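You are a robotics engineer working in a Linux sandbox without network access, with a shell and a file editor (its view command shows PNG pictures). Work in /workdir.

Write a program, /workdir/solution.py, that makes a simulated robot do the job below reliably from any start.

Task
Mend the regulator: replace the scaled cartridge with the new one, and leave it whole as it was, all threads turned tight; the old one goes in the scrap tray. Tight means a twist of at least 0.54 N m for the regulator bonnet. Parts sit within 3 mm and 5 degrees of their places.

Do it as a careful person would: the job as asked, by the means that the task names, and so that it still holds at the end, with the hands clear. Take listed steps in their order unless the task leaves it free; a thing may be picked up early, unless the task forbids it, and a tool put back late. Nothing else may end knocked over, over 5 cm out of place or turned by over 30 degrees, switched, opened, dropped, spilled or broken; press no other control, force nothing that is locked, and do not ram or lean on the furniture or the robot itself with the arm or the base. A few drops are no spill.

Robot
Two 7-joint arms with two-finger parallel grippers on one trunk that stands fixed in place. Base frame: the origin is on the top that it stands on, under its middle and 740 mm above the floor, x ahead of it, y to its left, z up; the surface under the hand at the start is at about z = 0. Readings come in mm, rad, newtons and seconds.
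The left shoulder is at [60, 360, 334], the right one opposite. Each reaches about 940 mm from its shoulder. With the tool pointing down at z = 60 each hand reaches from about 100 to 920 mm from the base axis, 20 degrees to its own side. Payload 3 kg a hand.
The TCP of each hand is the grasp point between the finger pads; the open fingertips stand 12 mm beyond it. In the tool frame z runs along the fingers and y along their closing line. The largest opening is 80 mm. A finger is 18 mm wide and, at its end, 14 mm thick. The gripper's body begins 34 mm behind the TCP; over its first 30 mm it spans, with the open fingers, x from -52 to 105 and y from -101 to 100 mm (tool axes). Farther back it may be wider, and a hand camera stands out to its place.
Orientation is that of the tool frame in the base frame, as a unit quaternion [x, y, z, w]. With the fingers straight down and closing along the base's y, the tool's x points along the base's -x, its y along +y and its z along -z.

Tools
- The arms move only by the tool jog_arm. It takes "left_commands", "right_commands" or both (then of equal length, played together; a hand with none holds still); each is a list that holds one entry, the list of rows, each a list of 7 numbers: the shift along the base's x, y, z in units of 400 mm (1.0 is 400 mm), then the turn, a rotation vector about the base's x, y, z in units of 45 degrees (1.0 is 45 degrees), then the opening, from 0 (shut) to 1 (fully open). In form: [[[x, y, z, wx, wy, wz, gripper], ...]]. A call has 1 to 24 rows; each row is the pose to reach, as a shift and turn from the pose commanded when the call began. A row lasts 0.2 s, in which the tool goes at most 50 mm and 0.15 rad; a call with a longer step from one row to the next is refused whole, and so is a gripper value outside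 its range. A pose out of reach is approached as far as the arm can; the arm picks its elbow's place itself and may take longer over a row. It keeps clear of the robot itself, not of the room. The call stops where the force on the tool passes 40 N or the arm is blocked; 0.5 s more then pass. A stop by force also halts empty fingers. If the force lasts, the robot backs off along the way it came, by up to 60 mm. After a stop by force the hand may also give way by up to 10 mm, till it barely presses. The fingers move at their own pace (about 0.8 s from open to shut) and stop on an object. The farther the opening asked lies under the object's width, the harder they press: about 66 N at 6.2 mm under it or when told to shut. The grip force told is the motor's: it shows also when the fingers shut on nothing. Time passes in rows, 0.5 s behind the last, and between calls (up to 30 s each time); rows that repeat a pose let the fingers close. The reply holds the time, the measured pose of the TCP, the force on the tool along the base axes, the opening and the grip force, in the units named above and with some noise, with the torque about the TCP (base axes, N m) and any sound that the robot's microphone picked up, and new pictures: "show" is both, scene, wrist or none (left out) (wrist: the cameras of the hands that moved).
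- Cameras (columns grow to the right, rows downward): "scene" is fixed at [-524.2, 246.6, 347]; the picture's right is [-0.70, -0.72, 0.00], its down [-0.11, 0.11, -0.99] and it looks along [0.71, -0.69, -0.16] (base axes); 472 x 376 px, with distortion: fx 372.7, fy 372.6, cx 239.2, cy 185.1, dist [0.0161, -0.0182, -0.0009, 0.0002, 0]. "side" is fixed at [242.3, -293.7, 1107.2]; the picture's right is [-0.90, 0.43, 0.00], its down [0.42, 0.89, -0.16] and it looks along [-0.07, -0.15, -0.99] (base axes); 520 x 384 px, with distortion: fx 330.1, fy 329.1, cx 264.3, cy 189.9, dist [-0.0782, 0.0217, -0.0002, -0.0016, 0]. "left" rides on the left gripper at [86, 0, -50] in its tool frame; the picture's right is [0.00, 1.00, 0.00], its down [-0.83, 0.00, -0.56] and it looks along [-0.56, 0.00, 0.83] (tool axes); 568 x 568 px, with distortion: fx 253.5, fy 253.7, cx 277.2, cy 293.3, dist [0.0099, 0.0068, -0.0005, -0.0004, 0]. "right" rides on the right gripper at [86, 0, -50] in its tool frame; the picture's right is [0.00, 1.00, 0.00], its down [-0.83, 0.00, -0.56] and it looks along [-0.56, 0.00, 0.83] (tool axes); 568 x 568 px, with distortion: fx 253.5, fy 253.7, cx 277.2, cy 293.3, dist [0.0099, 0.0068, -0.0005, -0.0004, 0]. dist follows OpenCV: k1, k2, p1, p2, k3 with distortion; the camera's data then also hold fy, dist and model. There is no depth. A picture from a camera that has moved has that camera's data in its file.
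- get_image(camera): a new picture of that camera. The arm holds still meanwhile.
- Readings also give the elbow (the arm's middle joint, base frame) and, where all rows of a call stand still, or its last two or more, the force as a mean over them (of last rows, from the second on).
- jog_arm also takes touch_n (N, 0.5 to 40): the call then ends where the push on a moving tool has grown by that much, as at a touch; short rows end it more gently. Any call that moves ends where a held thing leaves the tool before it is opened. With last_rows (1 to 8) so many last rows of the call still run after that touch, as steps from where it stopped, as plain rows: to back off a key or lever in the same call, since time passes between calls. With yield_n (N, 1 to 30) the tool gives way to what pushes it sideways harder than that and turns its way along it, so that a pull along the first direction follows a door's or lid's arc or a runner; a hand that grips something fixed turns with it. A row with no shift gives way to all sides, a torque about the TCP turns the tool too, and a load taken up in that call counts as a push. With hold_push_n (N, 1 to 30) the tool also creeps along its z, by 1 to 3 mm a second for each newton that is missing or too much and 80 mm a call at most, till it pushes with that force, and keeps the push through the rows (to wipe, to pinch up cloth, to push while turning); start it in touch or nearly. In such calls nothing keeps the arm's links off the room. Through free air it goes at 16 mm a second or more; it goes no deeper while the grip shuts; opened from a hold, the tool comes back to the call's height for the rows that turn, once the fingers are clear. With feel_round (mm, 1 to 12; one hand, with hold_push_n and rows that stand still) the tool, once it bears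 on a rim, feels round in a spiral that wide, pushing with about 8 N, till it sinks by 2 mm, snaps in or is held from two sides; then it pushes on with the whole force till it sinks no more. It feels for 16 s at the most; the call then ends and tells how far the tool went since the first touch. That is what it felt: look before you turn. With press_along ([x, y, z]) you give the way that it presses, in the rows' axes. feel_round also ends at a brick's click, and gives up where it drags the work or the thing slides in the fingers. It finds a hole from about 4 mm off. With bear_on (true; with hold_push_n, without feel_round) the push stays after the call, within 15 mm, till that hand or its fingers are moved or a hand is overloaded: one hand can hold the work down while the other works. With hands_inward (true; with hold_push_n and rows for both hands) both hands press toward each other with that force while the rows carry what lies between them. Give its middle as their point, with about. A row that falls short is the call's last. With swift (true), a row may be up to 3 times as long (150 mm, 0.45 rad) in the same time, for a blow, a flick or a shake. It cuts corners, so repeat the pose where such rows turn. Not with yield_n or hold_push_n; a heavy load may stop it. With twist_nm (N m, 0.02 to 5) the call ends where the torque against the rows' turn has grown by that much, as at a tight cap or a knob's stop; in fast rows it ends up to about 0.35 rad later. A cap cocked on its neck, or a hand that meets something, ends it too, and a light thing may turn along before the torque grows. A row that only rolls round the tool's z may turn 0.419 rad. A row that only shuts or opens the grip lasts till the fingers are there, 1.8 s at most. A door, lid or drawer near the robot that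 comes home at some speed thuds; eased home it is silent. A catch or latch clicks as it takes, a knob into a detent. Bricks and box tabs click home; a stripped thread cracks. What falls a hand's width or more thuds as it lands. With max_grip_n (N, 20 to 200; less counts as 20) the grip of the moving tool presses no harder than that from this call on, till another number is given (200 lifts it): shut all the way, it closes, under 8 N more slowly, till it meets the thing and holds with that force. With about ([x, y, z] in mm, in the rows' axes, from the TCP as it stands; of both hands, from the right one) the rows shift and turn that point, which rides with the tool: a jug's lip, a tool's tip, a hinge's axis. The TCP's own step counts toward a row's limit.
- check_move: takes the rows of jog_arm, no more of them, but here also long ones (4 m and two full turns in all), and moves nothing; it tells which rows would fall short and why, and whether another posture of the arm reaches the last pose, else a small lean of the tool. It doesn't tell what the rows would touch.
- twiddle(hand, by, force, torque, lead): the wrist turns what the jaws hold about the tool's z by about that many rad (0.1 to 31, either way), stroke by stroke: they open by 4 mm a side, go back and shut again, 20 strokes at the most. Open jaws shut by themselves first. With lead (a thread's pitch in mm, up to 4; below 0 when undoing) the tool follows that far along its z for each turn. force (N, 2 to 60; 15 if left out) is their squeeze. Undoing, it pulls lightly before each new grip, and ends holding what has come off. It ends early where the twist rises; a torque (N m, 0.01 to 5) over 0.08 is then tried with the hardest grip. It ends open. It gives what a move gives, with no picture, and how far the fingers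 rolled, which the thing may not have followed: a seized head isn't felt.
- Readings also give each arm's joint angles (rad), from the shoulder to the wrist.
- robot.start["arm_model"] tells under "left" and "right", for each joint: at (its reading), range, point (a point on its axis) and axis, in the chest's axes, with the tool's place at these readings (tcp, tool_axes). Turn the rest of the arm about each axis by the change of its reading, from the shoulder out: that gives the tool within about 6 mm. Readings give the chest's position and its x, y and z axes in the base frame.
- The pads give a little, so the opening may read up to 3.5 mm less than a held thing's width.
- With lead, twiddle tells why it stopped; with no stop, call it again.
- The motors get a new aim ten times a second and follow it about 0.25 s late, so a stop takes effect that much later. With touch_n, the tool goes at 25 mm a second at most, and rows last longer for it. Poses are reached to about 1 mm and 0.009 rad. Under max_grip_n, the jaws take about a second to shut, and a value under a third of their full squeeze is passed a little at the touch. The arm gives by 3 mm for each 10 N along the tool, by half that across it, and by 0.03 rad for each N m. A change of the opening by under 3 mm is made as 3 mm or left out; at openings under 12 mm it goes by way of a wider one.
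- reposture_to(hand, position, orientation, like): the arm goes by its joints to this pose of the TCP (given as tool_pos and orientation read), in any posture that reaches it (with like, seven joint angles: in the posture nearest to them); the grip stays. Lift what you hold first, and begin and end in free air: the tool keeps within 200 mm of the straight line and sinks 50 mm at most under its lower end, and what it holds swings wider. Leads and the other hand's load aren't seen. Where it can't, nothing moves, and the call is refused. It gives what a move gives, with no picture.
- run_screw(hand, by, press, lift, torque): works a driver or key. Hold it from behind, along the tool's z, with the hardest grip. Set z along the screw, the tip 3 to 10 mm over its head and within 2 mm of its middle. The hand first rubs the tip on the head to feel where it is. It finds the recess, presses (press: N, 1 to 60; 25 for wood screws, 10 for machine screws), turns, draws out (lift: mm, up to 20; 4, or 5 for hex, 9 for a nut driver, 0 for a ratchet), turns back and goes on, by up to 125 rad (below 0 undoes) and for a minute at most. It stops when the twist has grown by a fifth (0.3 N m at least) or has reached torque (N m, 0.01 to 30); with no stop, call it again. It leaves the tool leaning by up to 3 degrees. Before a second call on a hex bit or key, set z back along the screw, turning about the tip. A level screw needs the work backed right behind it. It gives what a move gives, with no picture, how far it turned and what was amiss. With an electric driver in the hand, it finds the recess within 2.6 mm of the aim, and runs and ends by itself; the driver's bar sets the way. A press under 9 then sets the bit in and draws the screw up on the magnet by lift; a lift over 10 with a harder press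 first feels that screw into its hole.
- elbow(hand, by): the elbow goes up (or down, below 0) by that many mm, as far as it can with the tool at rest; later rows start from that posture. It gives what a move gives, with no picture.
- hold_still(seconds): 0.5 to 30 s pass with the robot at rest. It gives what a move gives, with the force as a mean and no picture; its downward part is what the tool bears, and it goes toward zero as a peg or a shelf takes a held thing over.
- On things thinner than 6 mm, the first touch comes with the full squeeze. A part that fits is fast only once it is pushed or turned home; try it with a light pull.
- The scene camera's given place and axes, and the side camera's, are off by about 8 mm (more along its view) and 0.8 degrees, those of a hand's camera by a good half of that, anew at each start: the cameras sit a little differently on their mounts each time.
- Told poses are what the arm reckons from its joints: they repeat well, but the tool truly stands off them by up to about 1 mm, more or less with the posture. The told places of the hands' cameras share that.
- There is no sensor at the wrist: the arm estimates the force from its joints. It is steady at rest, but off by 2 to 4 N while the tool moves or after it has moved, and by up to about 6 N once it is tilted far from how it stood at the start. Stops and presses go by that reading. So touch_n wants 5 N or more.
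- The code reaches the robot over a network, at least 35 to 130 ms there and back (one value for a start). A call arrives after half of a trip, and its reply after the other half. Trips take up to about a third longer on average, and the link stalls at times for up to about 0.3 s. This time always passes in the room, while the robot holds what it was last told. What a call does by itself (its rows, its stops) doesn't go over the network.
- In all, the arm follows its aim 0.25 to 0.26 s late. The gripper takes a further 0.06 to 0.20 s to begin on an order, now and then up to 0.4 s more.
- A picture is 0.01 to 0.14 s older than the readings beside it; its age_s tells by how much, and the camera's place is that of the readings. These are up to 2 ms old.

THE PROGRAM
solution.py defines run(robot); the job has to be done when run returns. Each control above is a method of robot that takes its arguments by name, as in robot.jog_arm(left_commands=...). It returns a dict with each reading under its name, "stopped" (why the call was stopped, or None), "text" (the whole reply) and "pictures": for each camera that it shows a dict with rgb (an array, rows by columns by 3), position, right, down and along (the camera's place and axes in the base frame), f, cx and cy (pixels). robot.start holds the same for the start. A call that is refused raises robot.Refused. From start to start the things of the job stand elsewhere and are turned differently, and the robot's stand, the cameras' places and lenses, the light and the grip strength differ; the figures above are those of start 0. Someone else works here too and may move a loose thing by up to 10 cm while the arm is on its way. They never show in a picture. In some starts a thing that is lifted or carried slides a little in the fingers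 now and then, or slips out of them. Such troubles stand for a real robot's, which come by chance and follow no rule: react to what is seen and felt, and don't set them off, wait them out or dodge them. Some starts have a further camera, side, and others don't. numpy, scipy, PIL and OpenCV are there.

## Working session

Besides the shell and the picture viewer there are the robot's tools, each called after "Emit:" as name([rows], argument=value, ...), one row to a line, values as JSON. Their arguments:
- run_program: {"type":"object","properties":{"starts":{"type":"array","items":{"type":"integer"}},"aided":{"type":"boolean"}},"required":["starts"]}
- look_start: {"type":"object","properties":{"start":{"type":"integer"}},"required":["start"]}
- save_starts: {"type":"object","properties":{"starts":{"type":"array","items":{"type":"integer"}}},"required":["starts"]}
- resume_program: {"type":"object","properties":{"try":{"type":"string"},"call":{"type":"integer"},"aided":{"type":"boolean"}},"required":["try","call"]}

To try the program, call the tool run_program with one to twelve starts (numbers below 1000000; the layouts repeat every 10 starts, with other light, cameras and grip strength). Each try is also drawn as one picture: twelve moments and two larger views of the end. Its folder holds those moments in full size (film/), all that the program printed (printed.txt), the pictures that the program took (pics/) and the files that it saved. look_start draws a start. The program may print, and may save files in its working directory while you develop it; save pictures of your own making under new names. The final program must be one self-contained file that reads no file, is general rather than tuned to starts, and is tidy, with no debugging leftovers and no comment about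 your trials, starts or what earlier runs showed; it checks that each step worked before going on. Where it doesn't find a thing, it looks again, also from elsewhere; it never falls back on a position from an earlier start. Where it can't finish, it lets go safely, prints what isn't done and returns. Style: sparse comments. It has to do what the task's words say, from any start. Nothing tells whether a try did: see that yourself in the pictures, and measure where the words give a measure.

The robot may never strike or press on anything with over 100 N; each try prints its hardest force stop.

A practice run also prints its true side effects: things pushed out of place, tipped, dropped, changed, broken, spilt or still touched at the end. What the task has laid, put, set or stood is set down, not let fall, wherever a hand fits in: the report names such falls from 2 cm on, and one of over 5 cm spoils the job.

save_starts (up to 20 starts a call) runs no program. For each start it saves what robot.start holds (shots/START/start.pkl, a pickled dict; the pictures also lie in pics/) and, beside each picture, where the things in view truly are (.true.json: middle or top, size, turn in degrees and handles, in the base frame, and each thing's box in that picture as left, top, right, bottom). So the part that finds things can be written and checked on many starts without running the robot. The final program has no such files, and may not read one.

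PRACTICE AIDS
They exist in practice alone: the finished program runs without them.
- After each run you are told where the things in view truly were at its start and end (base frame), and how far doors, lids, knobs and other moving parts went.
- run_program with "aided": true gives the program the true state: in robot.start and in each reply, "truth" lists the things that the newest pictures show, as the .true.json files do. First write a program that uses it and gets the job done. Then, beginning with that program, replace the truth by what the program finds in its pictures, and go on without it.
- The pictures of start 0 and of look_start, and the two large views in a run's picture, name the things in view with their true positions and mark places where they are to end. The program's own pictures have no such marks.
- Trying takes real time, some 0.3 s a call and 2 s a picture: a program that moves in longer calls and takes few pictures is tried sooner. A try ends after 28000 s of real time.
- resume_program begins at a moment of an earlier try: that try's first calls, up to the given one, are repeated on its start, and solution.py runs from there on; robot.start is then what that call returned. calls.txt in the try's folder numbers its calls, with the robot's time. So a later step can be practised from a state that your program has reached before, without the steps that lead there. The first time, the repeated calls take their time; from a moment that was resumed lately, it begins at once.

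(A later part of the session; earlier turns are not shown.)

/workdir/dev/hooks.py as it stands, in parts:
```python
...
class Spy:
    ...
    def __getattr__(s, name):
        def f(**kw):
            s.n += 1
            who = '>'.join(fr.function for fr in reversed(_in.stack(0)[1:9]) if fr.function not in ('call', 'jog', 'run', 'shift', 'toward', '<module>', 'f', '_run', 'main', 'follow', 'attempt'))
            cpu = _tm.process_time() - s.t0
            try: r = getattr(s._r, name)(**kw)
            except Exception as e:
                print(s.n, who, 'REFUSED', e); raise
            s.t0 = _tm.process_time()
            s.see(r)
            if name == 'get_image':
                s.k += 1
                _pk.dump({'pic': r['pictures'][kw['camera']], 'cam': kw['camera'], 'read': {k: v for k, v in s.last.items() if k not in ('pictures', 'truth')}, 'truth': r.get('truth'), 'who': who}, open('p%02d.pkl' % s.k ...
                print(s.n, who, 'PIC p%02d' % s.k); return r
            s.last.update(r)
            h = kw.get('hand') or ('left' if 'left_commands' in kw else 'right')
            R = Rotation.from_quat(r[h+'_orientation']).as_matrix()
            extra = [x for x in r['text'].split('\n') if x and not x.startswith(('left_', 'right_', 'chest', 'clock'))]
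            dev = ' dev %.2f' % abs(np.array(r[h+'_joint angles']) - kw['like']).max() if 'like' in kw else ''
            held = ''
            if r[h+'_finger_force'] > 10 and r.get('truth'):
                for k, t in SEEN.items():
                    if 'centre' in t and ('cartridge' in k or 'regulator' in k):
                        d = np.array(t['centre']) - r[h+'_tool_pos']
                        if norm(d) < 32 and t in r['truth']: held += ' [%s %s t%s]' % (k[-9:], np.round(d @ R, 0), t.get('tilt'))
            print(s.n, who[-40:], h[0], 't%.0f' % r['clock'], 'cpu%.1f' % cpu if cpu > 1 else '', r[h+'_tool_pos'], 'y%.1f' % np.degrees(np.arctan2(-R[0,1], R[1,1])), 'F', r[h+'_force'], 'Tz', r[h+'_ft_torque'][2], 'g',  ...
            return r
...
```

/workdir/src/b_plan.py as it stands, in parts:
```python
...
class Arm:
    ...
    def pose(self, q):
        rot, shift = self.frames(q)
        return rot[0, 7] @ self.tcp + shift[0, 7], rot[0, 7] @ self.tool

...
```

```bash
cd /workdir && sed -i "s/not x.startswith(('left_', 'right_', 'chest', 'clock'))/not x.startswith(('left_', 'right_', 'chest', 'clock', 'left joints', 'right joints'))/" dev/hooks.py && cat > dev/log.sh <<'E'
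#!/bin/bash
# log.sh run from to
sed -E 's/\["(left|right) joints allow[^"]*"\]//; s/>set_opening//; s/ +/ /g; s/, /,/g; s/stopped in row/row/; s/; the commanded pose.*//' /workdir/runs/$1*/printed.txt | awk -v a=${2:-0} -v b=${3:-9999} '($1+0>=a && $1+0<=b) || $1+0==0' | cut -c1-${4:-190}
E
chmod +x dev/log.sh; dev/log.sh 009 0 135
```

```text
1 survey>go r t2 [298.6,-422.5,440.5] y-0.0 F [-0.9,0.9,0.0] Tz -0.06 g 80.0 
2 survey r t4 [299.0,-423.0,439.8] y90.1 F [-0.7,1.7,0.3] Tz -0.21 g 80.0 
3 _run_module_as_main>_run_code>survey>picture PIC p01
4 survey r t6 [299.3,-423.2,439.8] y-180.0 F [-1.1,1.2,0.7] Tz -0.07 g 80.0 
5 _run_module_as_main>_run_code>survey>picture PIC p02
6 survey>go l t7 [419.9,-78.1,440.5] y0.1 F [-0.4,0.2,-0.1] Tz 0.02 g 80.0 
7 survey l t9 [420.3,-78.3,440.1] y-90.3 F [0.8,0.3,0.8] Tz -0.03 g 80.0 
8 _run_module_as_main>_run_code>survey>picture PIC p03
9 survey l t11 [419.7,-77.8,439.6] y-180.0 F [0.6,0.1,-1.2] Tz 0.08 g 80.0 
10 _run_module_as_main>_run_code>survey>picture PIC p04
11 retire>travel r t15 cpu2.6 [270.9,-688.6,439.5] y131.7 F [-2.3,0.4,1.4] Tz -0.1 g 80.0 dev 0.06 
12 unscrew>reach_into_regulator l t17 [420.1,-77.6,439.5] y-179.9 F [0.7,0.0,-0.9] Tz 0.03 g 53.9 
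13 nscrew>reach_into_regulator>visit>travel l t19 [250.6,-200.0,215.4] y145.2 F [0.4,0.4,-0.5] Tz 0.01 g 53.9 dev 0.01 
14 ach_into_regulator>calibrate l t20 [250.7,-199.9,215.3] y145.2 F [0.4,0.4,-0.7] Tz 0.02 g 80.0 
15 nscrew>reach_into_regulator>calibrate>go l t23 [251.2,-199.9,214.7] y87.5 F [-0.7,0.5,0.4] Tz 0.0 g 80.0 
16 unscrew>reach_into_regulator>calibrate>picture PIC p05
17 nscrew>reach_into_regulator>calibrate>go l t27 [250.9,-200.4,214.8] y-157.5 F [-0.5,0.2,0.2] Tz -0.02 g 80.0 
18 unscrew>reach_into_regulator>calibrate>picture PIC p06
19 nscrew>reach_into_regulator>calibrate>go l t29 [251.3,-200.1,215.2] y145.2 F [-0.4,-1.0,-0.7] Tz -0.04 g 80.0 
20 unscrew>reach_into_regulator>calibrate>picture PIC p07
21 ach_into_regulator>calibrate l t31 [251.2,-200.1,215.2] y145.2 F [-0.4,-1.0,-0.8] Tz -0.06 g 53.9 
22 unscrew>reach_into_regulator>descend>go l t32 [250.5,-199.6,169.0] y145.2 F [0.3,-1.2,-0.9] Tz -0.1 g 53.9 
23 unscrew>reach_into_regulator>descend>go l t33 [251.4,-200.0,169.0] y144.7 F [0.3,-1.1,-1.0] Tz -0.12 g 53.9 
24 unscrew>reach_into_regulator>feel l t36 [251.4,-200.2,119.6] y145.2 F [-0.1,0.0,-0.3] Tz 0.1 g 53.9 
25 unscrew>reach_into_regulator>go l t37 [251.3,-200.1,120.6] y145.2 F [0.2,0.7,-0.4] Tz 0.09 g 53.9 
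26 unscrew>reach_into_regulator>go l t38 [250.6,-199.5,119.6] y145.2 F [0.2,0.5,0.1] Tz -0.01 g 53.9 
27 unscrew>reach_into_regulator>go l t39 [250.5,-200.4,120.2] y144.7 F [0.0,0.4,0.2] Tz -0.06 g 53.9 
28 unscrew>reach_into_regulator>go l t40 [251.2,-199.7,120.2] y145.2 F [0.2,0.2,-0.2] Tz -0.01 g 53.9 
29 unscrew>swing l t41 [251.0,-199.4,120.3] y-169.0 F [0.6,-0.5,-0.6] Tz 0.0 g 53.9 
30 unscrew>swing>go l t42 [251.2,-200.9,120.3] y-169.1 F [1.2,-0.4,-0.9] Tz 0.1 g 53.9 
31 unscrew>swing>go l t43 [251.4,-199.2,120.2] y-169.1 F [0.9,-0.4,-0.7] Tz -0.05 g 53.9 
32 unscrew>swing>go l t44 [250.7,-200.2,120.3] y-169.1 F [1.1,-0.2,-0.8] Tz -0.02 g 53.9 
33 unscrew>grip l t46 [250.6,-199.8,120.2] y-169.2 F [-0.8,2.4,0.2] Tz -0.04 g 34.1 [or bonnet [ 0. 0. 14.] t0] 
34 unscrew l t47 [251.1,-200.5,120.0] y-169.2 F [0.9,-0.4,-0.7] Tz 0.06 g 54.2 
35 unscrew>swing l t49 [250.9,-201.0,120.1] y99.0 F [-0.2,0.6,0.4] Tz -0.03 g 54.2 
36 unscrew>swing>go l t50 [250.8,-199.7,119.9] y99.1 F [-0.3,0.5,0.6] Tz -0.11 g 54.2 
37 unscrew>grip l t52 [251.4,-199.4,119.8] y99.6 F [2.0,0.9,0.7] Tz 0.21 g 34.1 [or bonnet [ 1. 0. 14.] t0] 
38 unscrew l t53 [251.0,-199.6,119.9] y99.6 F [-0.4,0.4,0.7] Tz -0.09 g 53.9 
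39 unscrew>swing l t54 [251.1,-199.2,119.5] y70.5 F [-0.1,0.3,0.4] Tz 0.0 g 53.9 
40 unscrew>swing>go l t55 [251.3,-199.3,120.6] y70.4 F [0.0,0.5,0.2] Tz -0.03 g 53.9 
41 unscrew>swing>go l t56 [250.5,-200.1,120.7] y70.4 F [0.1,0.5,0.3] Tz 0.04 g 53.9 
42 unscrew>swing>go l t57 [252.2,-199.8,119.4] y70.9 F [0.1,0.3,0.0] Tz -0.01 g 53.9 
43 unscrew>swing>go l t58 [251.3,-199.3,120.5] y70.9 F [-0.1,-0.2,0.1] Tz 0.03 g 53.9 
44 unscrew>grip l t60 [251.5,-199.5,120.4] y70.5 F [0.1,0.4,-0.2] Tz -0.01 g 34.1 [or bonnet [ 1. 0. 14.] t0] 
45 unscrew l t65 [251.7,-199.6,121.0] y-167.8 F [1.2,0.1,-2.5] Tz 0.03 g 33.8 [or bonnet [-1. 0. 15.] t0] 
46 unscrew l t67 [251.8,-199.4,121.3] y-140.5 F [0.9,-0.5,-5.8] Tz -0.03 g 33.8 [or bonnet [-1. -0. 15.] t0] 
47 unscrew l t70 [251.6,-199.3,120.2] y-140.5 F [0.2,1.1,0.9] Tz 0.0 g 53.6 
48 unscrew>swing l t73 [251.1,-199.2,122.5] y70.4 F [0.3,-0.1,-0.6] Tz 0.01 g 53.6 
49 unscrew>swing>go l t74 [252.1,-199.9,121.9] y71.0 F [0.6,-0.2,-0.1] Tz 0.05 g 53.6 
50 unscrew>swing>go l t75 [250.9,-199.9,120.8] y70.5 F [0.4,-0.3,-0.2] Tz -0.05 g 53.6 
51 unscrew>swing>go l t76 [251.5,-199.1,120.9] y70.5 F [0.2,-0.2,-0.3] Tz 0.0 g 53.6 
52 unscrew>swing>go l t76 [252.0,-199.9,120.7] y70.5 F [0.2,-0.2,0.2] Tz 0.01 g 53.6 
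53 unscrew>grip l t78 [251.4,-199.8,120.5] y70.5 F [-1.6,2.0,1.2] Tz -0.13 g 33.8 [or bonnet [ 0. 0. 14.] t0] 
54 unscrew l t81 [251.6,-199.5,121.7] y-140.0 F [-0.9,5.5,-0.4] Tz 0.03 g 33.8 [or bonnet [-1. 0. 15.] t0] 
55 unscrew l t83 [251.6,-199.4,121.7] y-139.8 F [0.0,0.5,-0.3] Tz 0.01 g 53.6 
56 unscrew>swing l t85 [251.4,-199.9,122.9] y70.0 F [-0.5,-0.3,0.4] Tz -0.04 g 53.6 
57 unscrew>swing>go l t86 [251.5,-199.9,121.8] y70.6 F [-0.8,-0.8,0.5] Tz -0.15 g 53.6 
58 unscrew>grip l t88 [251.3,-199.8,121.8] y70.5 F [-1.1,-0.8,0.8] Tz -0.14 g 33.8 [or bonnet [ 0. 0. 15.] t0] 
59 unscrew l t91 [251.5,-199.4,122.9] y-140.5 F [-0.8,-0.5,-2.9] Tz 0.1 g 33.8 [or bonnet [-1. 0. 15.] t0] 
60 unscrew l t92 [251.8,-200.0,124.5] y-140.5 F [-0.7,-0.4,0.3] Tz 0.02 g 53.6 
61 unscrew>swing l t95 [251.6,-199.7,124.1] y70.7 F [-0.3,-0.5,-0.4] Tz -0.01 g 53.6 
62 unscrew>swing>go l t96 [251.8,-199.8,122.9] y70.8 F [-0.1,-0.5,-0.7] Tz -0.06 g 53.6 
63 unscrew>grip l t97 [251.6,-199.6,122.9] y70.4 F [-0.7,-0.1,-0.5] Tz -0.04 g 33.8 [or bonnet [ 1. 0. 15.] t0] 
64 unscrew l t100 [251.4,-199.7,123.9] y-140.4 F [-0.2,-0.6,-2.6] Tz 0.07 g 33.8 [or bonnet [-1. -0. 15.] t0] 
65 unscrew l t102 [251.4,-200.0,125.5] y-140.3 F [0.2,-0.3,-0.1] Tz -0.05 g 53.6 
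66 unscrew>swing l t104 [251.6,-200.1,125.2] y70.5 F [-0.1,0.1,-0.3] Tz 0.0 g 53.6 
67 unscrew>swing>go l t105 [251.4,-199.7,123.6] y70.5 F [-0.2,0.0,-1.1] Tz 0.03 g 53.6 
68 unscrew>grip l t107 [251.5,-199.8,123.6] y70.5 F [0.8,-0.3,-1.0] Tz 0.02 g 33.8 [or bonnet [ 0. 0. 15.] t0] 
69 unscrew l t110 [251.4,-199.3,124.5] y-140.6 F [-0.4,-0.9,-2.6] Tz -0.06 g 33.8 [or bonnet [-1. 0. 15.] t0] 
70 unscrew l t111 [251.4,-199.3,124.5] y-140.7 F [-0.2,-0.4,-0.2] Tz -0.08 g 33.8 [or bonnet [-1. 0. 15.] t0] STOP row 3 (left hand): the force on the tool changed by as much as was asked; t
71 unscrew l t112 [251.4,-199.3,124.5] y-140.7 F [0.1,-1.0,0.1] Tz -0.11 g 53.6 
72 unscrew>swing l t115 [251.6,-199.3,124.5] y70.7 F [-0.4,-0.6,0.3] Tz -0.09 g 53.6 
73 unscrew>swing>go l t116 [251.1,-199.6,124.2] y70.8 F [0.6,-0.2,0.5] Tz 0.03 g 53.6 
74 unscrew>grip l t117 [251.2,-199.9,124.7] y70.8 F [0.2,-1.3,0.3] Tz -0.02 g 33.8 [or bonnet [ 0. 0. 15.] t0] 
75 unscrew l t120 [251.9,-199.4,125.6] y-140.0 F [0.7,2.7,-0.1] Tz 0.03 g 33.8 [or bonnet [-1. -0. 16.] t0] 
76 unscrew l t122 [251.9,-199.4,125.6] y-140.1 F [0.1,1.4,-0.1] Tz 0.01 g 33.8 [or bonnet [-1. -0. 16.] t0] STOP row 4 (left hand): the force on the tool changed by as much as was asked; the
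77 unscrew l t123 [251.9,-199.4,125.6] y-140.1 F [-0.1,-0.1,-0.1] Tz -0.01 g 53.6 
78 unscrew>swing l t125 [251.8,-199.9,125.2] y70.1 F [-0.5,-0.4,-0.6] Tz 0.01 g 53.6 
79 unscrew>swing>go l t126 [250.9,-199.5,125.5] y70.7 F [-0.5,-0.3,-0.7] Tz -0.04 g 53.6 
80 unscrew>swing>go l t127 [250.9,-199.5,125.6] y70.7 F [-0.4,-0.4,-0.7] Tz -0.04 g 53.6 
81 unscrew>swing>go l t128 [252.4,-199.2,125.0] y70.7 F [-0.2,-0.5,-0.3] Tz 0.05 g 53.6 
82 unscrew>swing>go l t129 [251.6,-200.0,125.4] y70.2 F [-0.4,-0.3,-0.8] Tz -0.05 g 53.6 
83 unscrew>grip l t131 [251.2,-199.8,125.3] y70.2 F [-0.7,-0.6,-0.7] Tz -0.04 g 33.8 [or bonnet [ 0. 0. 15.] t0] 
84 unscrew l t134 [251.8,-199.4,126.4] y-140.2 F [1.5,2.7,-3.0] Tz -0.04 g 33.8 [or bonnet [-1. -0. 15.] t0] 
85 unscrew l t135 [251.8,-199.4,126.4] y-140.2 F [0.5,1.5,-1.1] Tz 0.02 g 33.8 [or bonnet [-1. -0. 15.] t0] STOP row 4 (left hand): the force on the tool changed by as much as was asked; the
86 unscrew l t136 [251.1,-200.1,126.1] y-140.7 F [0.1,0.3,-0.6] Tz -0.05 g 53.6 
87 unscrew>swing l t139 [251.3,-199.9,125.9] y70.7 F [-0.1,-1.2,-0.7] Tz 0.01 g 53.6 
88 unscrew>swing>go l t140 [251.2,-199.9,125.9] y70.7 F [-0.4,-1.3,-0.4] Tz 0.06 g 53.6 
89 unscrew>grip l t142 [251.4,-199.9,125.9] y70.8 F [0.4,-1.6,-0.4] Tz 0.05 g 33.8 [or bonnet [ 0. 0. 15.] t0] 
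90 unscrew l t144 [251.7,-199.8,127.8] y-140.4 F [-0.1,0.6,0.0] Tz 0.05 g 33.8 [or bonnet [-1. -0. 15.] t1] 
91 unscrew l t147 [251.7,-199.4,140.0] y-140.5 F [0.6,0.1,-0.4] Tz -0.05 g 33.8 [or bonnet [-1. 0. 15.] t1] 
92 unscrew>swing_up>rise>go l t148 [251.7,-199.5,215.7] y-140.5 F [0.0,-0.8,-1.5] Tz -0.05 g 33.8 [or bonnet [-1. 0. 15.] t1] 
93 park>visit>travel l t150 [201.1,-205.6,248.7] y-122.1 F [0.2,0.2,-1.1] Tz 0.0 g 33.8 dev 0.02 [or bonnet [-1. -0. 15.] t10] 
94 park>visit>travel l t152 [90.8,-160.1,215.8] y-118.2 F [0.9,-1.1,-2.7] Tz 0.05 g 33.8 dev 0.03 [or bonnet [-0. -1. 15.] t1] 
95 park>set_down>descend>go l t153 [91.1,-159.8,79.5] y-117.6 F [-0.6,0.7,-0.8] Tz -0.03 g 33.8 [or bonnet [-0. 0. 14.] t1] 
96 park>set_down>feel l t156 [91.2,-159.9,56.0] y-117.6 F [-0.1,0.5,-1.1] Tz -0.03 g 33.8 [or bonnet [-0. -0. 15.] t1] STOP row 8 (left hand): the force on the tool changed by as much as was
97 park>set_down>feel l t157 [91.0,-159.8,58.6] y-117.6 F [-0.2,0.2,-2.5] Tz -0.02 g 33.8 [or bonnet [-0. 0. 15.] t1] 
98 park>set_down>feel l t158 [91.4,-159.8,56.1] y-117.6 F [-0.5,0.1,-2.1] Tz 0.05 g 33.8 [or bonnet [-0. -0. 15.] t1] STOP row 5 (left hand): the force on the tool changed by as much as was 
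99 park>set_down l t160 [91.3,-159.8,56.1] y-117.6 F [-0.4,0.0,-0.5] Tz 0.05 g 53.9 
100 park>set_down>rise>go l t161 [91.1,-159.2,215.0] y-117.5 F [-0.7,-0.4,-0.2] Tz -0.02 g 53.9 
101 _spring>reach_into_regulator l t164 cpu1.1 [91.0,-159.3,215.0] y-117.5 F [-0.7,-0.5,-0.3] Tz -0.02 g 48.0 
102 spring>reach_into_regulator>visit>travel l t165 [251.8,-199.2,214.5] y-104.0 F [-0.7,0.4,0.7] Tz -0.16 g 48.0 dev 0.03 
103 t_spring>reach_into_regulator>descend>go l t166 [250.6,-199.7,142.7] y-104.0 F [0.6,0.1,0.7] Tz 0.11 g 48.0 
104 t_spring>reach_into_regulator>descend>go l t167 [251.8,-200.0,141.6] y-104.5 F [0.7,-0.2,1.1] Tz 0.05 g 48.0 
105 t_spring>reach_into_regulator>descend>go l t168 [251.3,-199.5,142.1] y-104.0 F [0.7,-0.3,0.8] Tz -0.02 g 48.0 
106 lift_spring>reach_into_regulator>feel l t170 [251.7,-199.7,110.9] y-104.0 F [-0.7,0.4,-0.2] Tz 0.04 g 48.0 
107 lift_spring>reach_into_regulator>go l t172 [251.6,-199.5,110.9] y-104.0 F [-0.8,0.4,-0.4] Tz -0.06 g 48.0 
108 lift_spring>grip l t173 [251.6,-199.5,110.8] y-104.0 F [-0.9,0.4,-0.4] Tz -0.06 g 25.1 
109 lift_spring>rise>go l t174 [250.7,-199.4,215.9] y-104.0 F [0.6,0.2,-0.8] Tz -0.03 g 25.1 
110 park>visit>travel l t176 [322.6,-123.3,251.5] y-91.4 F [0.0,0.8,-0.9] Tz 0.05 g 25.1 dev 0.04 
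111 park>visit>travel l t177 [368.9,-36.3,291.0] y-79.9 F [-1.0,0.1,0.7] Tz -0.02 g 25.1 dev 0.04 
112 park>visit>travel l t179 [351.0,40.4,215.5] y-93.5 F [-0.3,-0.5,-0.3] Tz 0.07 g 25.1 dev 0.02 
113 park>set_down>descend>go l t181 [351.4,39.6,57.2] y-94.1 F [0.5,-0.1,0.0] Tz -0.01 g 25.1 
114 park>set_down>descend>go l t182 [350.7,40.3,57.7] y-94.1 F [0.6,-0.2,-0.2] Tz -0.08 g 25.1 
115 park>set_down>feel l t184 [350.4,39.2,33.1] y-93.6 F [0.5,-0.9,-0.4] Tz 0.0 g 25.1 STOP row 8 (left hand): the force on the tool changed by as much as was asked; the c 
116 park>set_down>feel l t185 [350.8,39.2,34.9] y-93.6 F [0.3,-1.2,-1.0] Tz -0.04 g 25.1 
117 park>set_down>feel l t186 [350.4,39.7,33.0] y-93.6 F [0.9,-0.8,-0.7] Tz -0.03 g 25.1 STOP row 4 (left hand): the force on the tool changed by as much as was asked; the c 
118 park>set_down l t188 [350.4,39.7,33.0] y-93.6 F [0.8,-0.9,-0.8] Tz -0.05 g 48.0 
119 park>set_down>rise>go l t190 [350.3,39.5,215.2] y-93.6 F [-0.2,-0.1,-1.1] Tz 0.01 g 48.0 
120 rap_old>reach_into_regulator r t194 cpu2.2 [271.0,-688.5,439.9] y131.8 F [-2.4,0.5,2.0] Tz -0.18 g 44.0 
121 reach_into_regulator>visit>retire>travel l t195 [436.0,255.6,130.3] y-87.3 F [-0.8,0.5,1.9] Tz -0.03 g 48.0 dev 0.02 
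122 reach_into_regulator>visit>retire>travel l t197 [455.3,483.3,215.9] y-73.6 F [0.2,1.9,1.8] Tz 0.13 g 48.0 dev 0.01 
123 reach_into_regulator>visit>retire>travel l t199 [380.0,632.3,392.4] y-69.8 F [-0.1,0.4,0.4] Tz -0.1 g 48.0 dev 0.02 
124 reach_into_regulator>visit>retire>travel l t201 [270.7,687.8,439.9] y-76.8 F [1.2,-0.1,-0.2] Tz 0.07 g 48.0 dev 0.02 
125 ap_old>reach_into_regulator>visit>travel r t202 [264.4,-499.1,527.8] y117.0 F [-1.8,0.7,-0.6] Tz -0.15 g 44.0 dev 0.01 
126 ap_old>reach_into_regulator>visit>travel r t204 [261.2,-319.9,491.2] y97.8 F [-2.2,1.3,1.5] Tz -0.08 g 44.0 dev 0.01 
127 ap_old>reach_into_regulator>visit>travel r t205 [263.3,-213.5,365.6] y70.7 F [-1.1,-0.5,1.9] Tz -0.02 g 44.0 dev 0.05 
128 ap_old>reach_into_regulator>visit>travel r t207 [251.2,-199.6,215.1] y35.1 F [-3.1,0.2,0.8] Tz 0.26 g 44.0 dev 0.03 
129 ach_into_regulator>calibrate r t208 [251.2,-199.6,215.1] y35.1 F [-3.2,0.0,0.9] Tz 0.27 g 80.0 
130 ap_old>reach_into_regulator>calibrate>go r t209 [251.2,-199.6,215.1] y35.6 F [-3.8,-0.1,0.7] Tz 0.25 g 80.0 
131 scrap_old>reach_into_regulator>calibrate>picture PIC p08
132 ach_into_regulator>calibrate r t211 [251.2,-199.6,215.0] y35.6 F [-3.9,0.1,0.7] Tz 0.25 g 53.9 
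133 crap_old>reach_into_regulator>descend>go r t212 [251.3,-199.6,116.3] y35.1 F [-2.3,0.4,1.6] Tz 0.09 g 53.9 
134 scrap_old>reach_into_regulator>feel r t214 [251.5,-199.6,92.2] y35.7 F [-2.1,-0.1,1.6] Tz 0.06 g 53.9 
135 scrap_old>reach_into_regulator>go r t215 [251.5,-199.7,92.2] y35.1 F [-2.3,-0.3,1.7] Tz 0.16 g 53.9 
```

View /workdir/runs/009_start0/film.png

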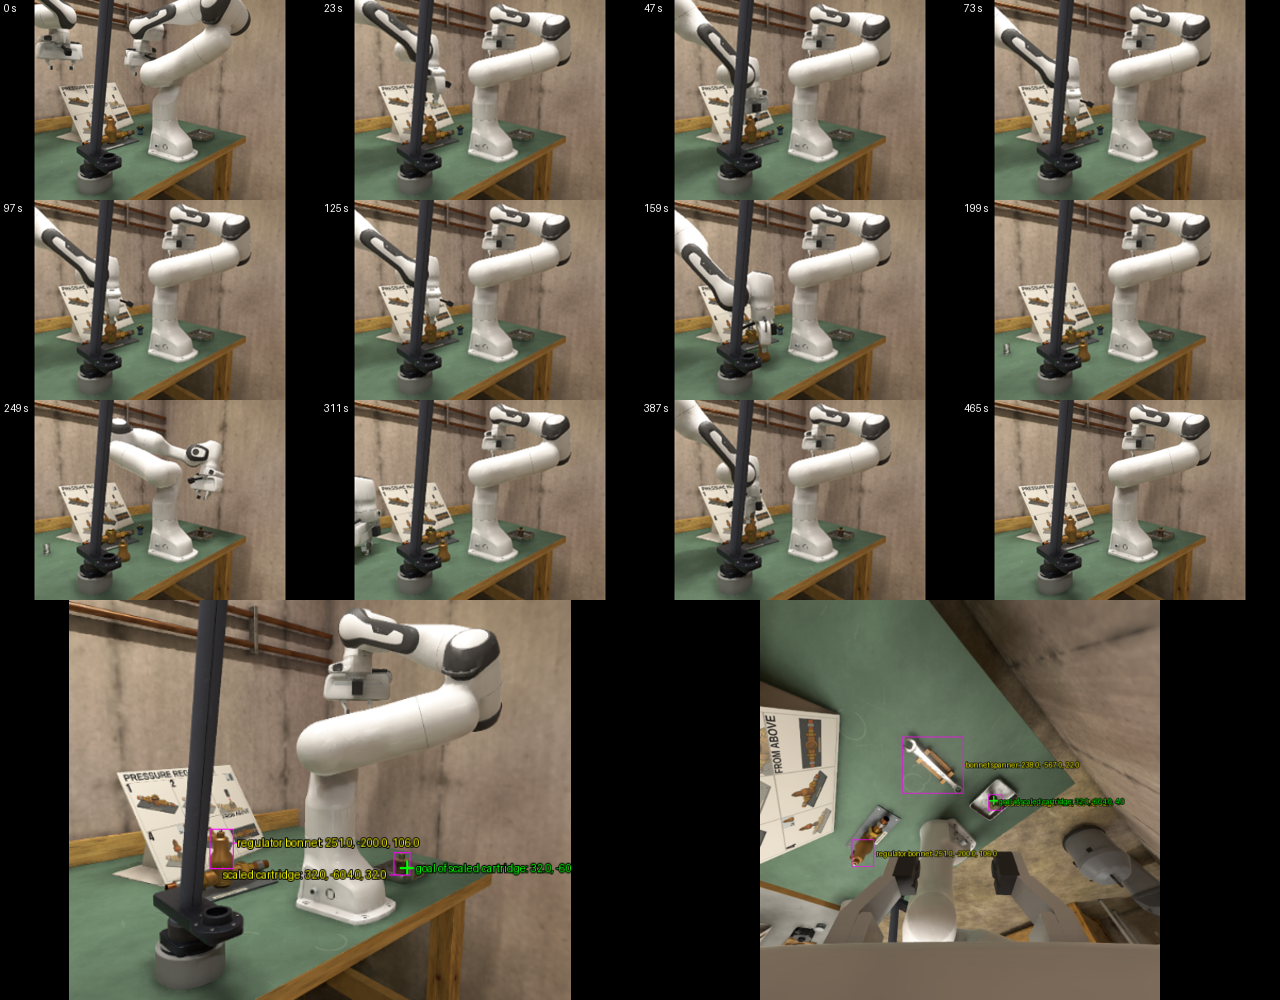

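```bash
cd /workdir && dev/log.sh 009 136 275 150 | grep -v -E "travel|PIC|swing>go"; grep -m3 "commanded pose" runs/009_start0/calls.txt | cut -c1-400; grep -m2 -h "commanded pose" runs/008_start3/printed.txt | cut -c1-600
```

```text
136 scrap_old>grip r t217 [251.6,-199.7,92.2] y35.2 F [-1.8,-0.5,1.7] Tz 0.22 g 14.6 [cartridge [-6. 0. 26.] t0] 
137 scrap_old r t221 [251.5,-199.9,142.1] y35.2 F [-1.6,0.1,0.3] Tz -0.26 g 14.6 [cartridge [-6. 0. 25.] t0] 
138 scrap_old>rise>go r t222 [251.5,-199.8,215.4] y35.2 F [-1.2,-0.2,0.0] Tz -0.11 g 14.6 [cartridge [-6. 0. 26.] t0] 
148 scrap_old>set_down>descend>go r t237 [32.4,-603.7,82.5] y-106.5 F [-0.7,0.4,0.7] Tz -0.06 g 14.6 [cartridge [-6. 0. 26.] t0] 
149 scrap_old>set_down>feel r t239 [32.1,-604.4,58.2] y-106.4 F [0.0,1.4,0.8] Tz -0.14 g 14.6 [cartridge [-6. -0. 25.] t0] STOP row 8 (right hand): th
150 scrap_old>set_down>feel r t240 [31.5,-605.0,60.6] y-106.5 F [-0.4,2.1,0.9] Tz -0.18 g 14.6 [cartridge [-5. 0. 25.] t0] 
151 scrap_old>set_down>feel r t242 [31.9,-604.6,58.1] y-106.5 F [-0.9,1.9,1.5] Tz -0.02 g 14.6 [cartridge [-6. -0. 25.] t0] STOP row 4 (right hand): t
152 scrap_old>set_down r t243 [31.9,-604.6,58.1] y-106.5 F [-1.0,1.7,1.2] Tz 0.02 g 43.7 
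153 scrap_old>set_down>rise>go r t245 [32.1,-604.2,214.8] y-106.5 F [-0.5,0.4,1.3] Tz -0.13 g 43.7 
154 fit_new>pick l t249 cpu2.0 [269.9,688.6,439.7] y-76.8 F [0.1,0.3,0.0] Tz 0.01 g 44.3 
166 fit_new>pick>descend>go l t269 [286.7,-401.3,90.2] y138.1 F [-0.7,-1.5,-1.9] Tz 0.07 g 44.3 
167 fit_new>pick>descend>go l t270 [287.0,-400.4,91.7] y138.1 F [-0.5,-1.8,-1.8] Tz 0.03 g 44.3 
168 fit_new>pick>descend>go l t271 [287.4,-401.8,91.4] y138.1 F [-0.5,-1.2,-2.0] Tz 0.01 g 44.3 
169 fit_new>pick>descend>go l t272 [286.6,-401.0,90.3] y138.1 F [-0.1,-1.1,-2.0] Tz -0.05 g 44.3 
171 fit_new>pick>go l t273 [287.0,-400.9,76.2] y138.0 F [-0.3,-0.6,-1.3] Tz -0.01 g 44.3 
172 fit_new>pick>feel l t275 [287.5,-400.9,54.2] y138.1 F [-0.6,-1.2,-1.4] Tz 0.04 g 44.3 
173 fit_new>pick>go l t276 [286.8,-399.9,55.3] y138.1 F [-0.4,-1.2,-1.4] Tz -0.07 g 44.3 
174 fit_new>pick>go l t277 [286.8,-401.5,54.2] y138.1 F [-0.3,-0.7,-0.9] Tz -0.02 g 44.3 
175 fit_new>pick>go l t278 [287.2,-401.0,54.4] y138.0 F [0.2,-0.5,-1.2] Tz -0.15 g 44.3 
176 fit_new>pick>grip l t280 [287.2,-400.9,54.6] y138.2 F [-0.1,-0.5,-0.6] Tz -0.17 g 14.6 [cartridge [-7. 0. 26.] t0] 
177 fit_new>pick>rise>go l t281 [287.2,-401.1,215.0] y138.1 F [-0.4,-0.6,-0.6] Tz 0.05 g 14.6 [cartridge [-6. 1. 26.] t0] 
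180 fit_new>fit>descend>go l t286 [251.8,-199.3,141.4] y177.8 F [-0.8,-1.5,-1.3] Tz 0.03 g 14.6 [cartridge [-7. 1. 25.] t0] 
181 fit_new>fit>go l t286 [251.9,-199.3,141.5] y177.8 F [-0.7,-1.6,-1.3] Tz 0.04 g 14.6 [cartridge [-6. 1. 26.] t0] 
182 fit_new>fit>go l t288 [251.1,-199.7,141.2] y177.8 F [-1.1,-1.5,-1.3] Tz 0.02 g 14.6 [cartridge [-7. 0. 25.] t0] 
183 fit_new>fit>feel l t293 [250.9,-200.4,96.3] y177.4 F [0.9,5.6,18.6] Tz 0.12 g 14.6 [cartridge [-6. -0. 26.] t0] 
184 fit_new>fit>feel l t294 [251.3,-200.3,92.5] y177.4 F [0.7,6.6,20.4] Tz 0.09 g 14.6 [cartridge [-7. -0. 26.] t0] 
185 fit_new l t296 [251.3,-200.2,92.5] y177.4 F [-0.7,-0.6,-0.4] Tz 0.09 g 43.7 
186 fit_new>rise>go l t297 [251.0,-199.7,205.8] y177.4 F [0.2,-1.1,-1.6] Tz 0.13 g 43.7 
187 fit_new>rise>go l t298 [251.6,-200.2,215.7] y177.4 F [-0.8,-1.0,-1.2] Tz 0.02 g 43.7 
188 fit_spring>pick l t300 [251.5,-200.1,215.5] y177.4 F [-0.8,-1.0,-1.2] Tz 0.03 g 47.7 
192 fit_spring>pick>descend>go l t305 [350.3,38.6,76.9] y-128.5 F [0.3,-0.2,-1.1] Tz -0.03 g 47.7 
194 fit_spring>pick>go l t306 [349.8,39.4,61.7] y-128.6 F [-0.1,-0.1,-0.7] Tz -0.01 g 47.7 
195 fit_spring>pick>feel l t309 [349.9,39.0,33.1] y-128.6 F [-0.7,-0.4,-0.1] Tz -0.05 g 47.7 
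196 fit_spring>pick>go l t310 [349.9,39.0,33.1] y-128.0 F [-0.2,-0.3,-0.2] Tz -0.07 g 47.7 
197 fit_spring>pick>grip l t311 [349.9,39.0,33.0] y-128.0 F [-0.3,-0.2,-0.2] Tz -0.07 g 25.1 [or spring [ 0. 0. 12.] t0] 
198 fit_spring>pick>rise>go l t314 [350.7,39.4,215.4] y-128.0 F [-0.3,-0.5,-0.5] Tz -0.04 g 25.1 [or spring [ 1. -0. 12.] t0] 
201 fit_spring>fit>descend>go l t319 [251.5,-199.4,139.6] y-144.5 F [-0.2,1.1,0.1] Tz 0.01 g 25.1 [or spring [ 1. -0. 12.] t0] 
202 fit_spring>fit>go l t320 [251.6,-199.5,139.8] y-144.5 F [-0.3,1.0,0.2] Tz 0.0 g 25.1 [or spring [ 1. -0. 12.] t0] 
203 fit_spring>fit>feel l t323 [251.4,-200.4,111.2] y-144.5 F [-1.0,-0.6,0.5] Tz 0.05 g 25.1 [or spring [ 1. -0. 12.] t0] STOP row 14 (left hand): the
204 fit_spring>fit>feel l t324 [251.0,-200.2,113.2] y-144.5 F [-1.3,-0.6,-0.3] Tz -0.01 g 25.1 [or spring [ 1. 0. 12.] t0] 
205 fit_spring>fit>feel l t326 [251.2,-200.3,111.2] y-144.0 F [-1.7,-0.8,0.4] Tz -0.03 g 25.1 [or spring [ 1. 0. 12.] t0] STOP row 5 (left hand): the 
206 fit_spring l t327 [251.3,-200.3,111.1] y-144.0 F [-1.3,-0.7,0.3] Tz -0.08 g 48.0 
207 fit_spring>rise>go l t329 [251.3,-199.5,215.2] y-144.0 F [-0.5,-0.5,0.4] Tz -0.02 g 48.0 
208 fit_bonnet>pick l t330 [251.5,-199.5,215.1] y-144.0 F [-0.4,-0.5,0.3] Tz -0.02 g 54.2 
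211 fit_bonnet>pick>descend>go l t333 [90.9,-160.1,116.8] y-125.5 F [-0.8,-0.1,0.6] Tz 0.0 g 54.2 
213 fit_bonnet>pick>go l t334 [91.4,-160.4,102.5] y-125.0 F [-1.2,-0.7,0.7] Tz -0.01 g 54.2 
214 fit_bonnet>pick>go l t335 [90.5,-159.6,101.3] y-125.5 F [-1.1,-0.8,0.3] Tz 0.04 g 54.2 
215 fit_bonnet>pick>go l t336 [91.6,-160.4,102.6] y-125.1 F [-1.3,-0.5,0.1] Tz 0.05 g 54.2 
216 fit_bonnet>pick>go l t337 [90.8,-159.9,101.4] y-125.1 F [-1.7,-0.5,-0.1] Tz 0.04 g 54.2 
217 fit_bonnet>pick>feel l t340 [91.1,-159.7,56.0] y-125.4 F [-1.0,-0.2,0.6] Tz -0.02 g 54.2 
218 fit_bonnet>pick>go l t341 [90.9,-159.5,54.7] y-125.4 F [-0.8,-0.5,0.7] Tz -0.02 g 54.2 
219 fit_bonnet>pick>go l t342 [91.1,-160.7,54.7] y-125.4 F [-0.4,-0.3,0.3] Tz 0.06 g 54.2 
220 fit_bonnet>pick>go l t343 [91.1,-159.4,54.6] y-125.4 F [-0.2,-0.1,0.4] Tz 0.06 g 54.2 
221 fit_bonnet>pick>go l t344 [90.7,-160.4,55.7] y-125.4 F [-0.6,0.3,0.7] Tz 0.0 g 54.2 
222 fit_bonnet>pick>grip l t346 [90.8,-160.4,55.7] y-125.4 F [-0.6,-0.2,0.7] Tz 0.0 g 33.8 [or bonnet [ 1. -0. 15.] t0] 
223 fit_bonnet>pick>rise>go l t348 [91.0,-160.0,214.7] y-125.4 F [0.2,-0.1,-2.4] Tz 0.05 g 33.8 [or bonnet [ 1. -1. 15.] t0] 
227 fit_bonnet>fit>descend>go l t354 [251.7,-199.4,158.3] y145.1 F [0.0,-0.2,-2.4] Tz -0.08 g 33.8 [or bonnet [ 1. 0. 14.] t0] 
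228 fit_bonnet>fit>go l t355 [251.7,-199.4,158.4] y145.1 F [-0.1,-0.2,-2.4] Tz -0.07 g 33.8 [or bonnet [ 1. 0. 14.] t0] 
229 fit_bonnet>fit>feel l t359 [250.5,-199.1,126.5] y145.1 F [-1.9,2.5,-1.2] Tz -0.08 g 33.8 [or bonnet [ 1. 0. 14.] t0] STOP row 15 (left hand): the 
230 fit_bonnet>fit>feel l t360 [251.6,-199.7,129.3] y145.1 F [-0.8,-0.2,-1.1] Tz -0.07 g 33.8 [or bonnet [ 1. 1. 15.] t0] 
231 fit_bonnet>fit>feel l t361 [251.1,-199.6,127.2] y145.1 F [-0.7,-0.5,-0.4] Tz -0.07 g 33.8 [or bonnet [ 1. -0. 15.] t1] STOP row 3 (left hand): the
232 screw_on l t364 [251.8,-198.2,126.5] y70.6 F [1.9,7.9,0.4] Tz 0.04 g 33.8 [or bonnet [ 2. 0. 16.] t0] 
233 screw_on l t366 [251.8,-198.1,126.5] y70.5 F [0.5,1.0,-0.5] Tz 0.0 g 53.9 
234 screw_on>swing l t369 [251.4,-199.9,126.3] y-140.2 F [-0.2,-0.1,-0.7] Tz -0.03 g 53.9 
239 screw_on>grip l t374 [252.0,-199.0,126.7] y-140.6 F [-0.1,-1.2,-0.6] Tz 0.0 g 33.8 [or bonnet [-2. 0. 16.] t0] 
240 screw_on l t378 [251.2,-200.4,125.7] y70.5 F [-3.5,-1.8,1.0] Tz 0.05 g 33.8 [or bonnet [-0. 0. 16.] t0] 
241 screw_on l t380 [251.7,-199.6,124.7] y70.5 F [-1.2,0.0,-1.6] Tz 0.07 g 53.9 
242 screw_on>swing l t382 [252.2,-199.4,124.9] y-140.4 F [-1.1,0.7,0.0] Tz -0.1 g 53.9 
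246 screw_on>grip l t387 [251.1,-199.4,125.8] y-140.6 F [-1.0,0.3,0.5] Tz -0.03 g 33.8 [or bonnet [-0. 0. 16.] t0] 
247 screw_on l t392 [251.4,-199.4,124.8] y70.6 F [0.3,0.4,1.0] Tz -0.09 g 33.8 [or bonnet [ 1. 0. 15.] t0] 
248 screw_on l t393 [251.5,-199.4,124.7] y70.8 F [0.7,0.3,0.9] Tz -0.09 g 53.9 
249 screw_on>swing l t396 [251.8,-200.0,124.7] y-140.2 F [0.0,-0.2,0.0] Tz 0.03 g 53.9 
252 screw_on>grip l t399 [251.3,-199.4,125.1] y-140.8 F [-0.4,0.0,0.7] Tz 0.01 g 33.8 [or bonnet [-1. 0. 15.] t0] 
253 screw_on l t403 [251.4,-199.2,124.3] y70.6 F [-1.6,1.0,2.4] Tz 0.04 g 33.8 [or bonnet [ 1. 0. 15.] t0] 
254 screw_on l t405 [251.4,-199.5,123.1] y70.6 F [-0.6,0.1,-0.1] Tz 0.05 g 53.9 
255 screw_on>swing l t407 [252.1,-199.7,123.9] y-140.2 F [-1.1,-0.5,-0.1] Tz 0.04 g 53.9 
259 screw_on>grip l t412 [251.4,-199.4,124.5] y-140.7 F [-0.3,-2.4,0.0] Tz 0.07 g 33.8 [or bonnet [-1. 0. 16.] t0] 
260 screw_on l t416 [251.4,-199.6,123.6] y70.6 F [-1.2,1.4,2.8] Tz 0.07 g 33.8 [or bonnet [ 1. 0. 16.] t0] 
261 screw_on l t418 [251.2,-199.4,122.8] y70.6 F [-1.6,0.1,0.2] Tz 0.08 g 53.9 
262 screw_on>swing l t420 [251.5,-199.3,123.2] y-140.1 F [-0.7,-0.1,-0.9] Tz 0.01 g 53.9 
267 screw_on>grip l t426 [251.6,-199.2,123.1] y-140.3 F [-0.7,0.1,-0.1] Tz 0.0 g 33.8 [or bonnet [-1. 0. 15.] t0] 
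268 screw_on l t430 [251.5,-199.8,122.1] y70.2 F [-0.8,1.2,-0.4] Tz -0.05 g 33.8 [or bonnet [ 0. 0. 15.] t0] 
269 screw_on l t431 [251.4,-199.8,122.1] y70.2 F [-0.8,1.1,-0.4] Tz 0.0 g 53.9 
270 screw_on>swing l t434 [251.8,-200.0,122.0] y-140.1 F [-0.5,-0.6,-1.0] Tz -0.05 g 53.9 
272 screw_on>grip l t436 [251.5,-199.6,122.7] y-140.6 F [-0.4,-0.5,-1.1] Tz 0.01 g 33.8 [or bonnet [-1. 0. 16.] t0] 
273 screw_on l t441 [251.4,-199.3,121.9] y70.4 F [0.1,1.3,2.6] Tz -0.03 g 33.8 [or bonnet [ 1. 0. 16.] t0] 
274 screw_on l t442 [251.4,-199.5,120.9] y70.8 F [0.3,0.2,0.0] Tz 0.04 g 53.9 
275 screw_on>swing l t445 [251.0,-199.1,121.3] y-140.4 F [-0.4,-0.8,-1.2] Tz -0.09 g 53.9 
  down t 237.9 p [305.6, 50.5, 126.9] yaw 90.0 F [-1.9, -1.5, 1.5] T [0.14, 0.0, 0.02] gap 14.3 gf 68.1 q [0.188, 0.25, 0.801, 2.463, -0.353, 0.531, -0.288] stop stopped in row 7 (right hand): the force on the tool changed by as much as was asked; the commanded pose now lies on the row's line, as far along as the tool got
     ["right joints allow a turn about the tool's z of: [2.443, -3.84]", "stopped in row 7 (right hand): the force on the tool changed by as much as was asked; the commanded pose now lies on the row's line, as far along as the tool got"]
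```

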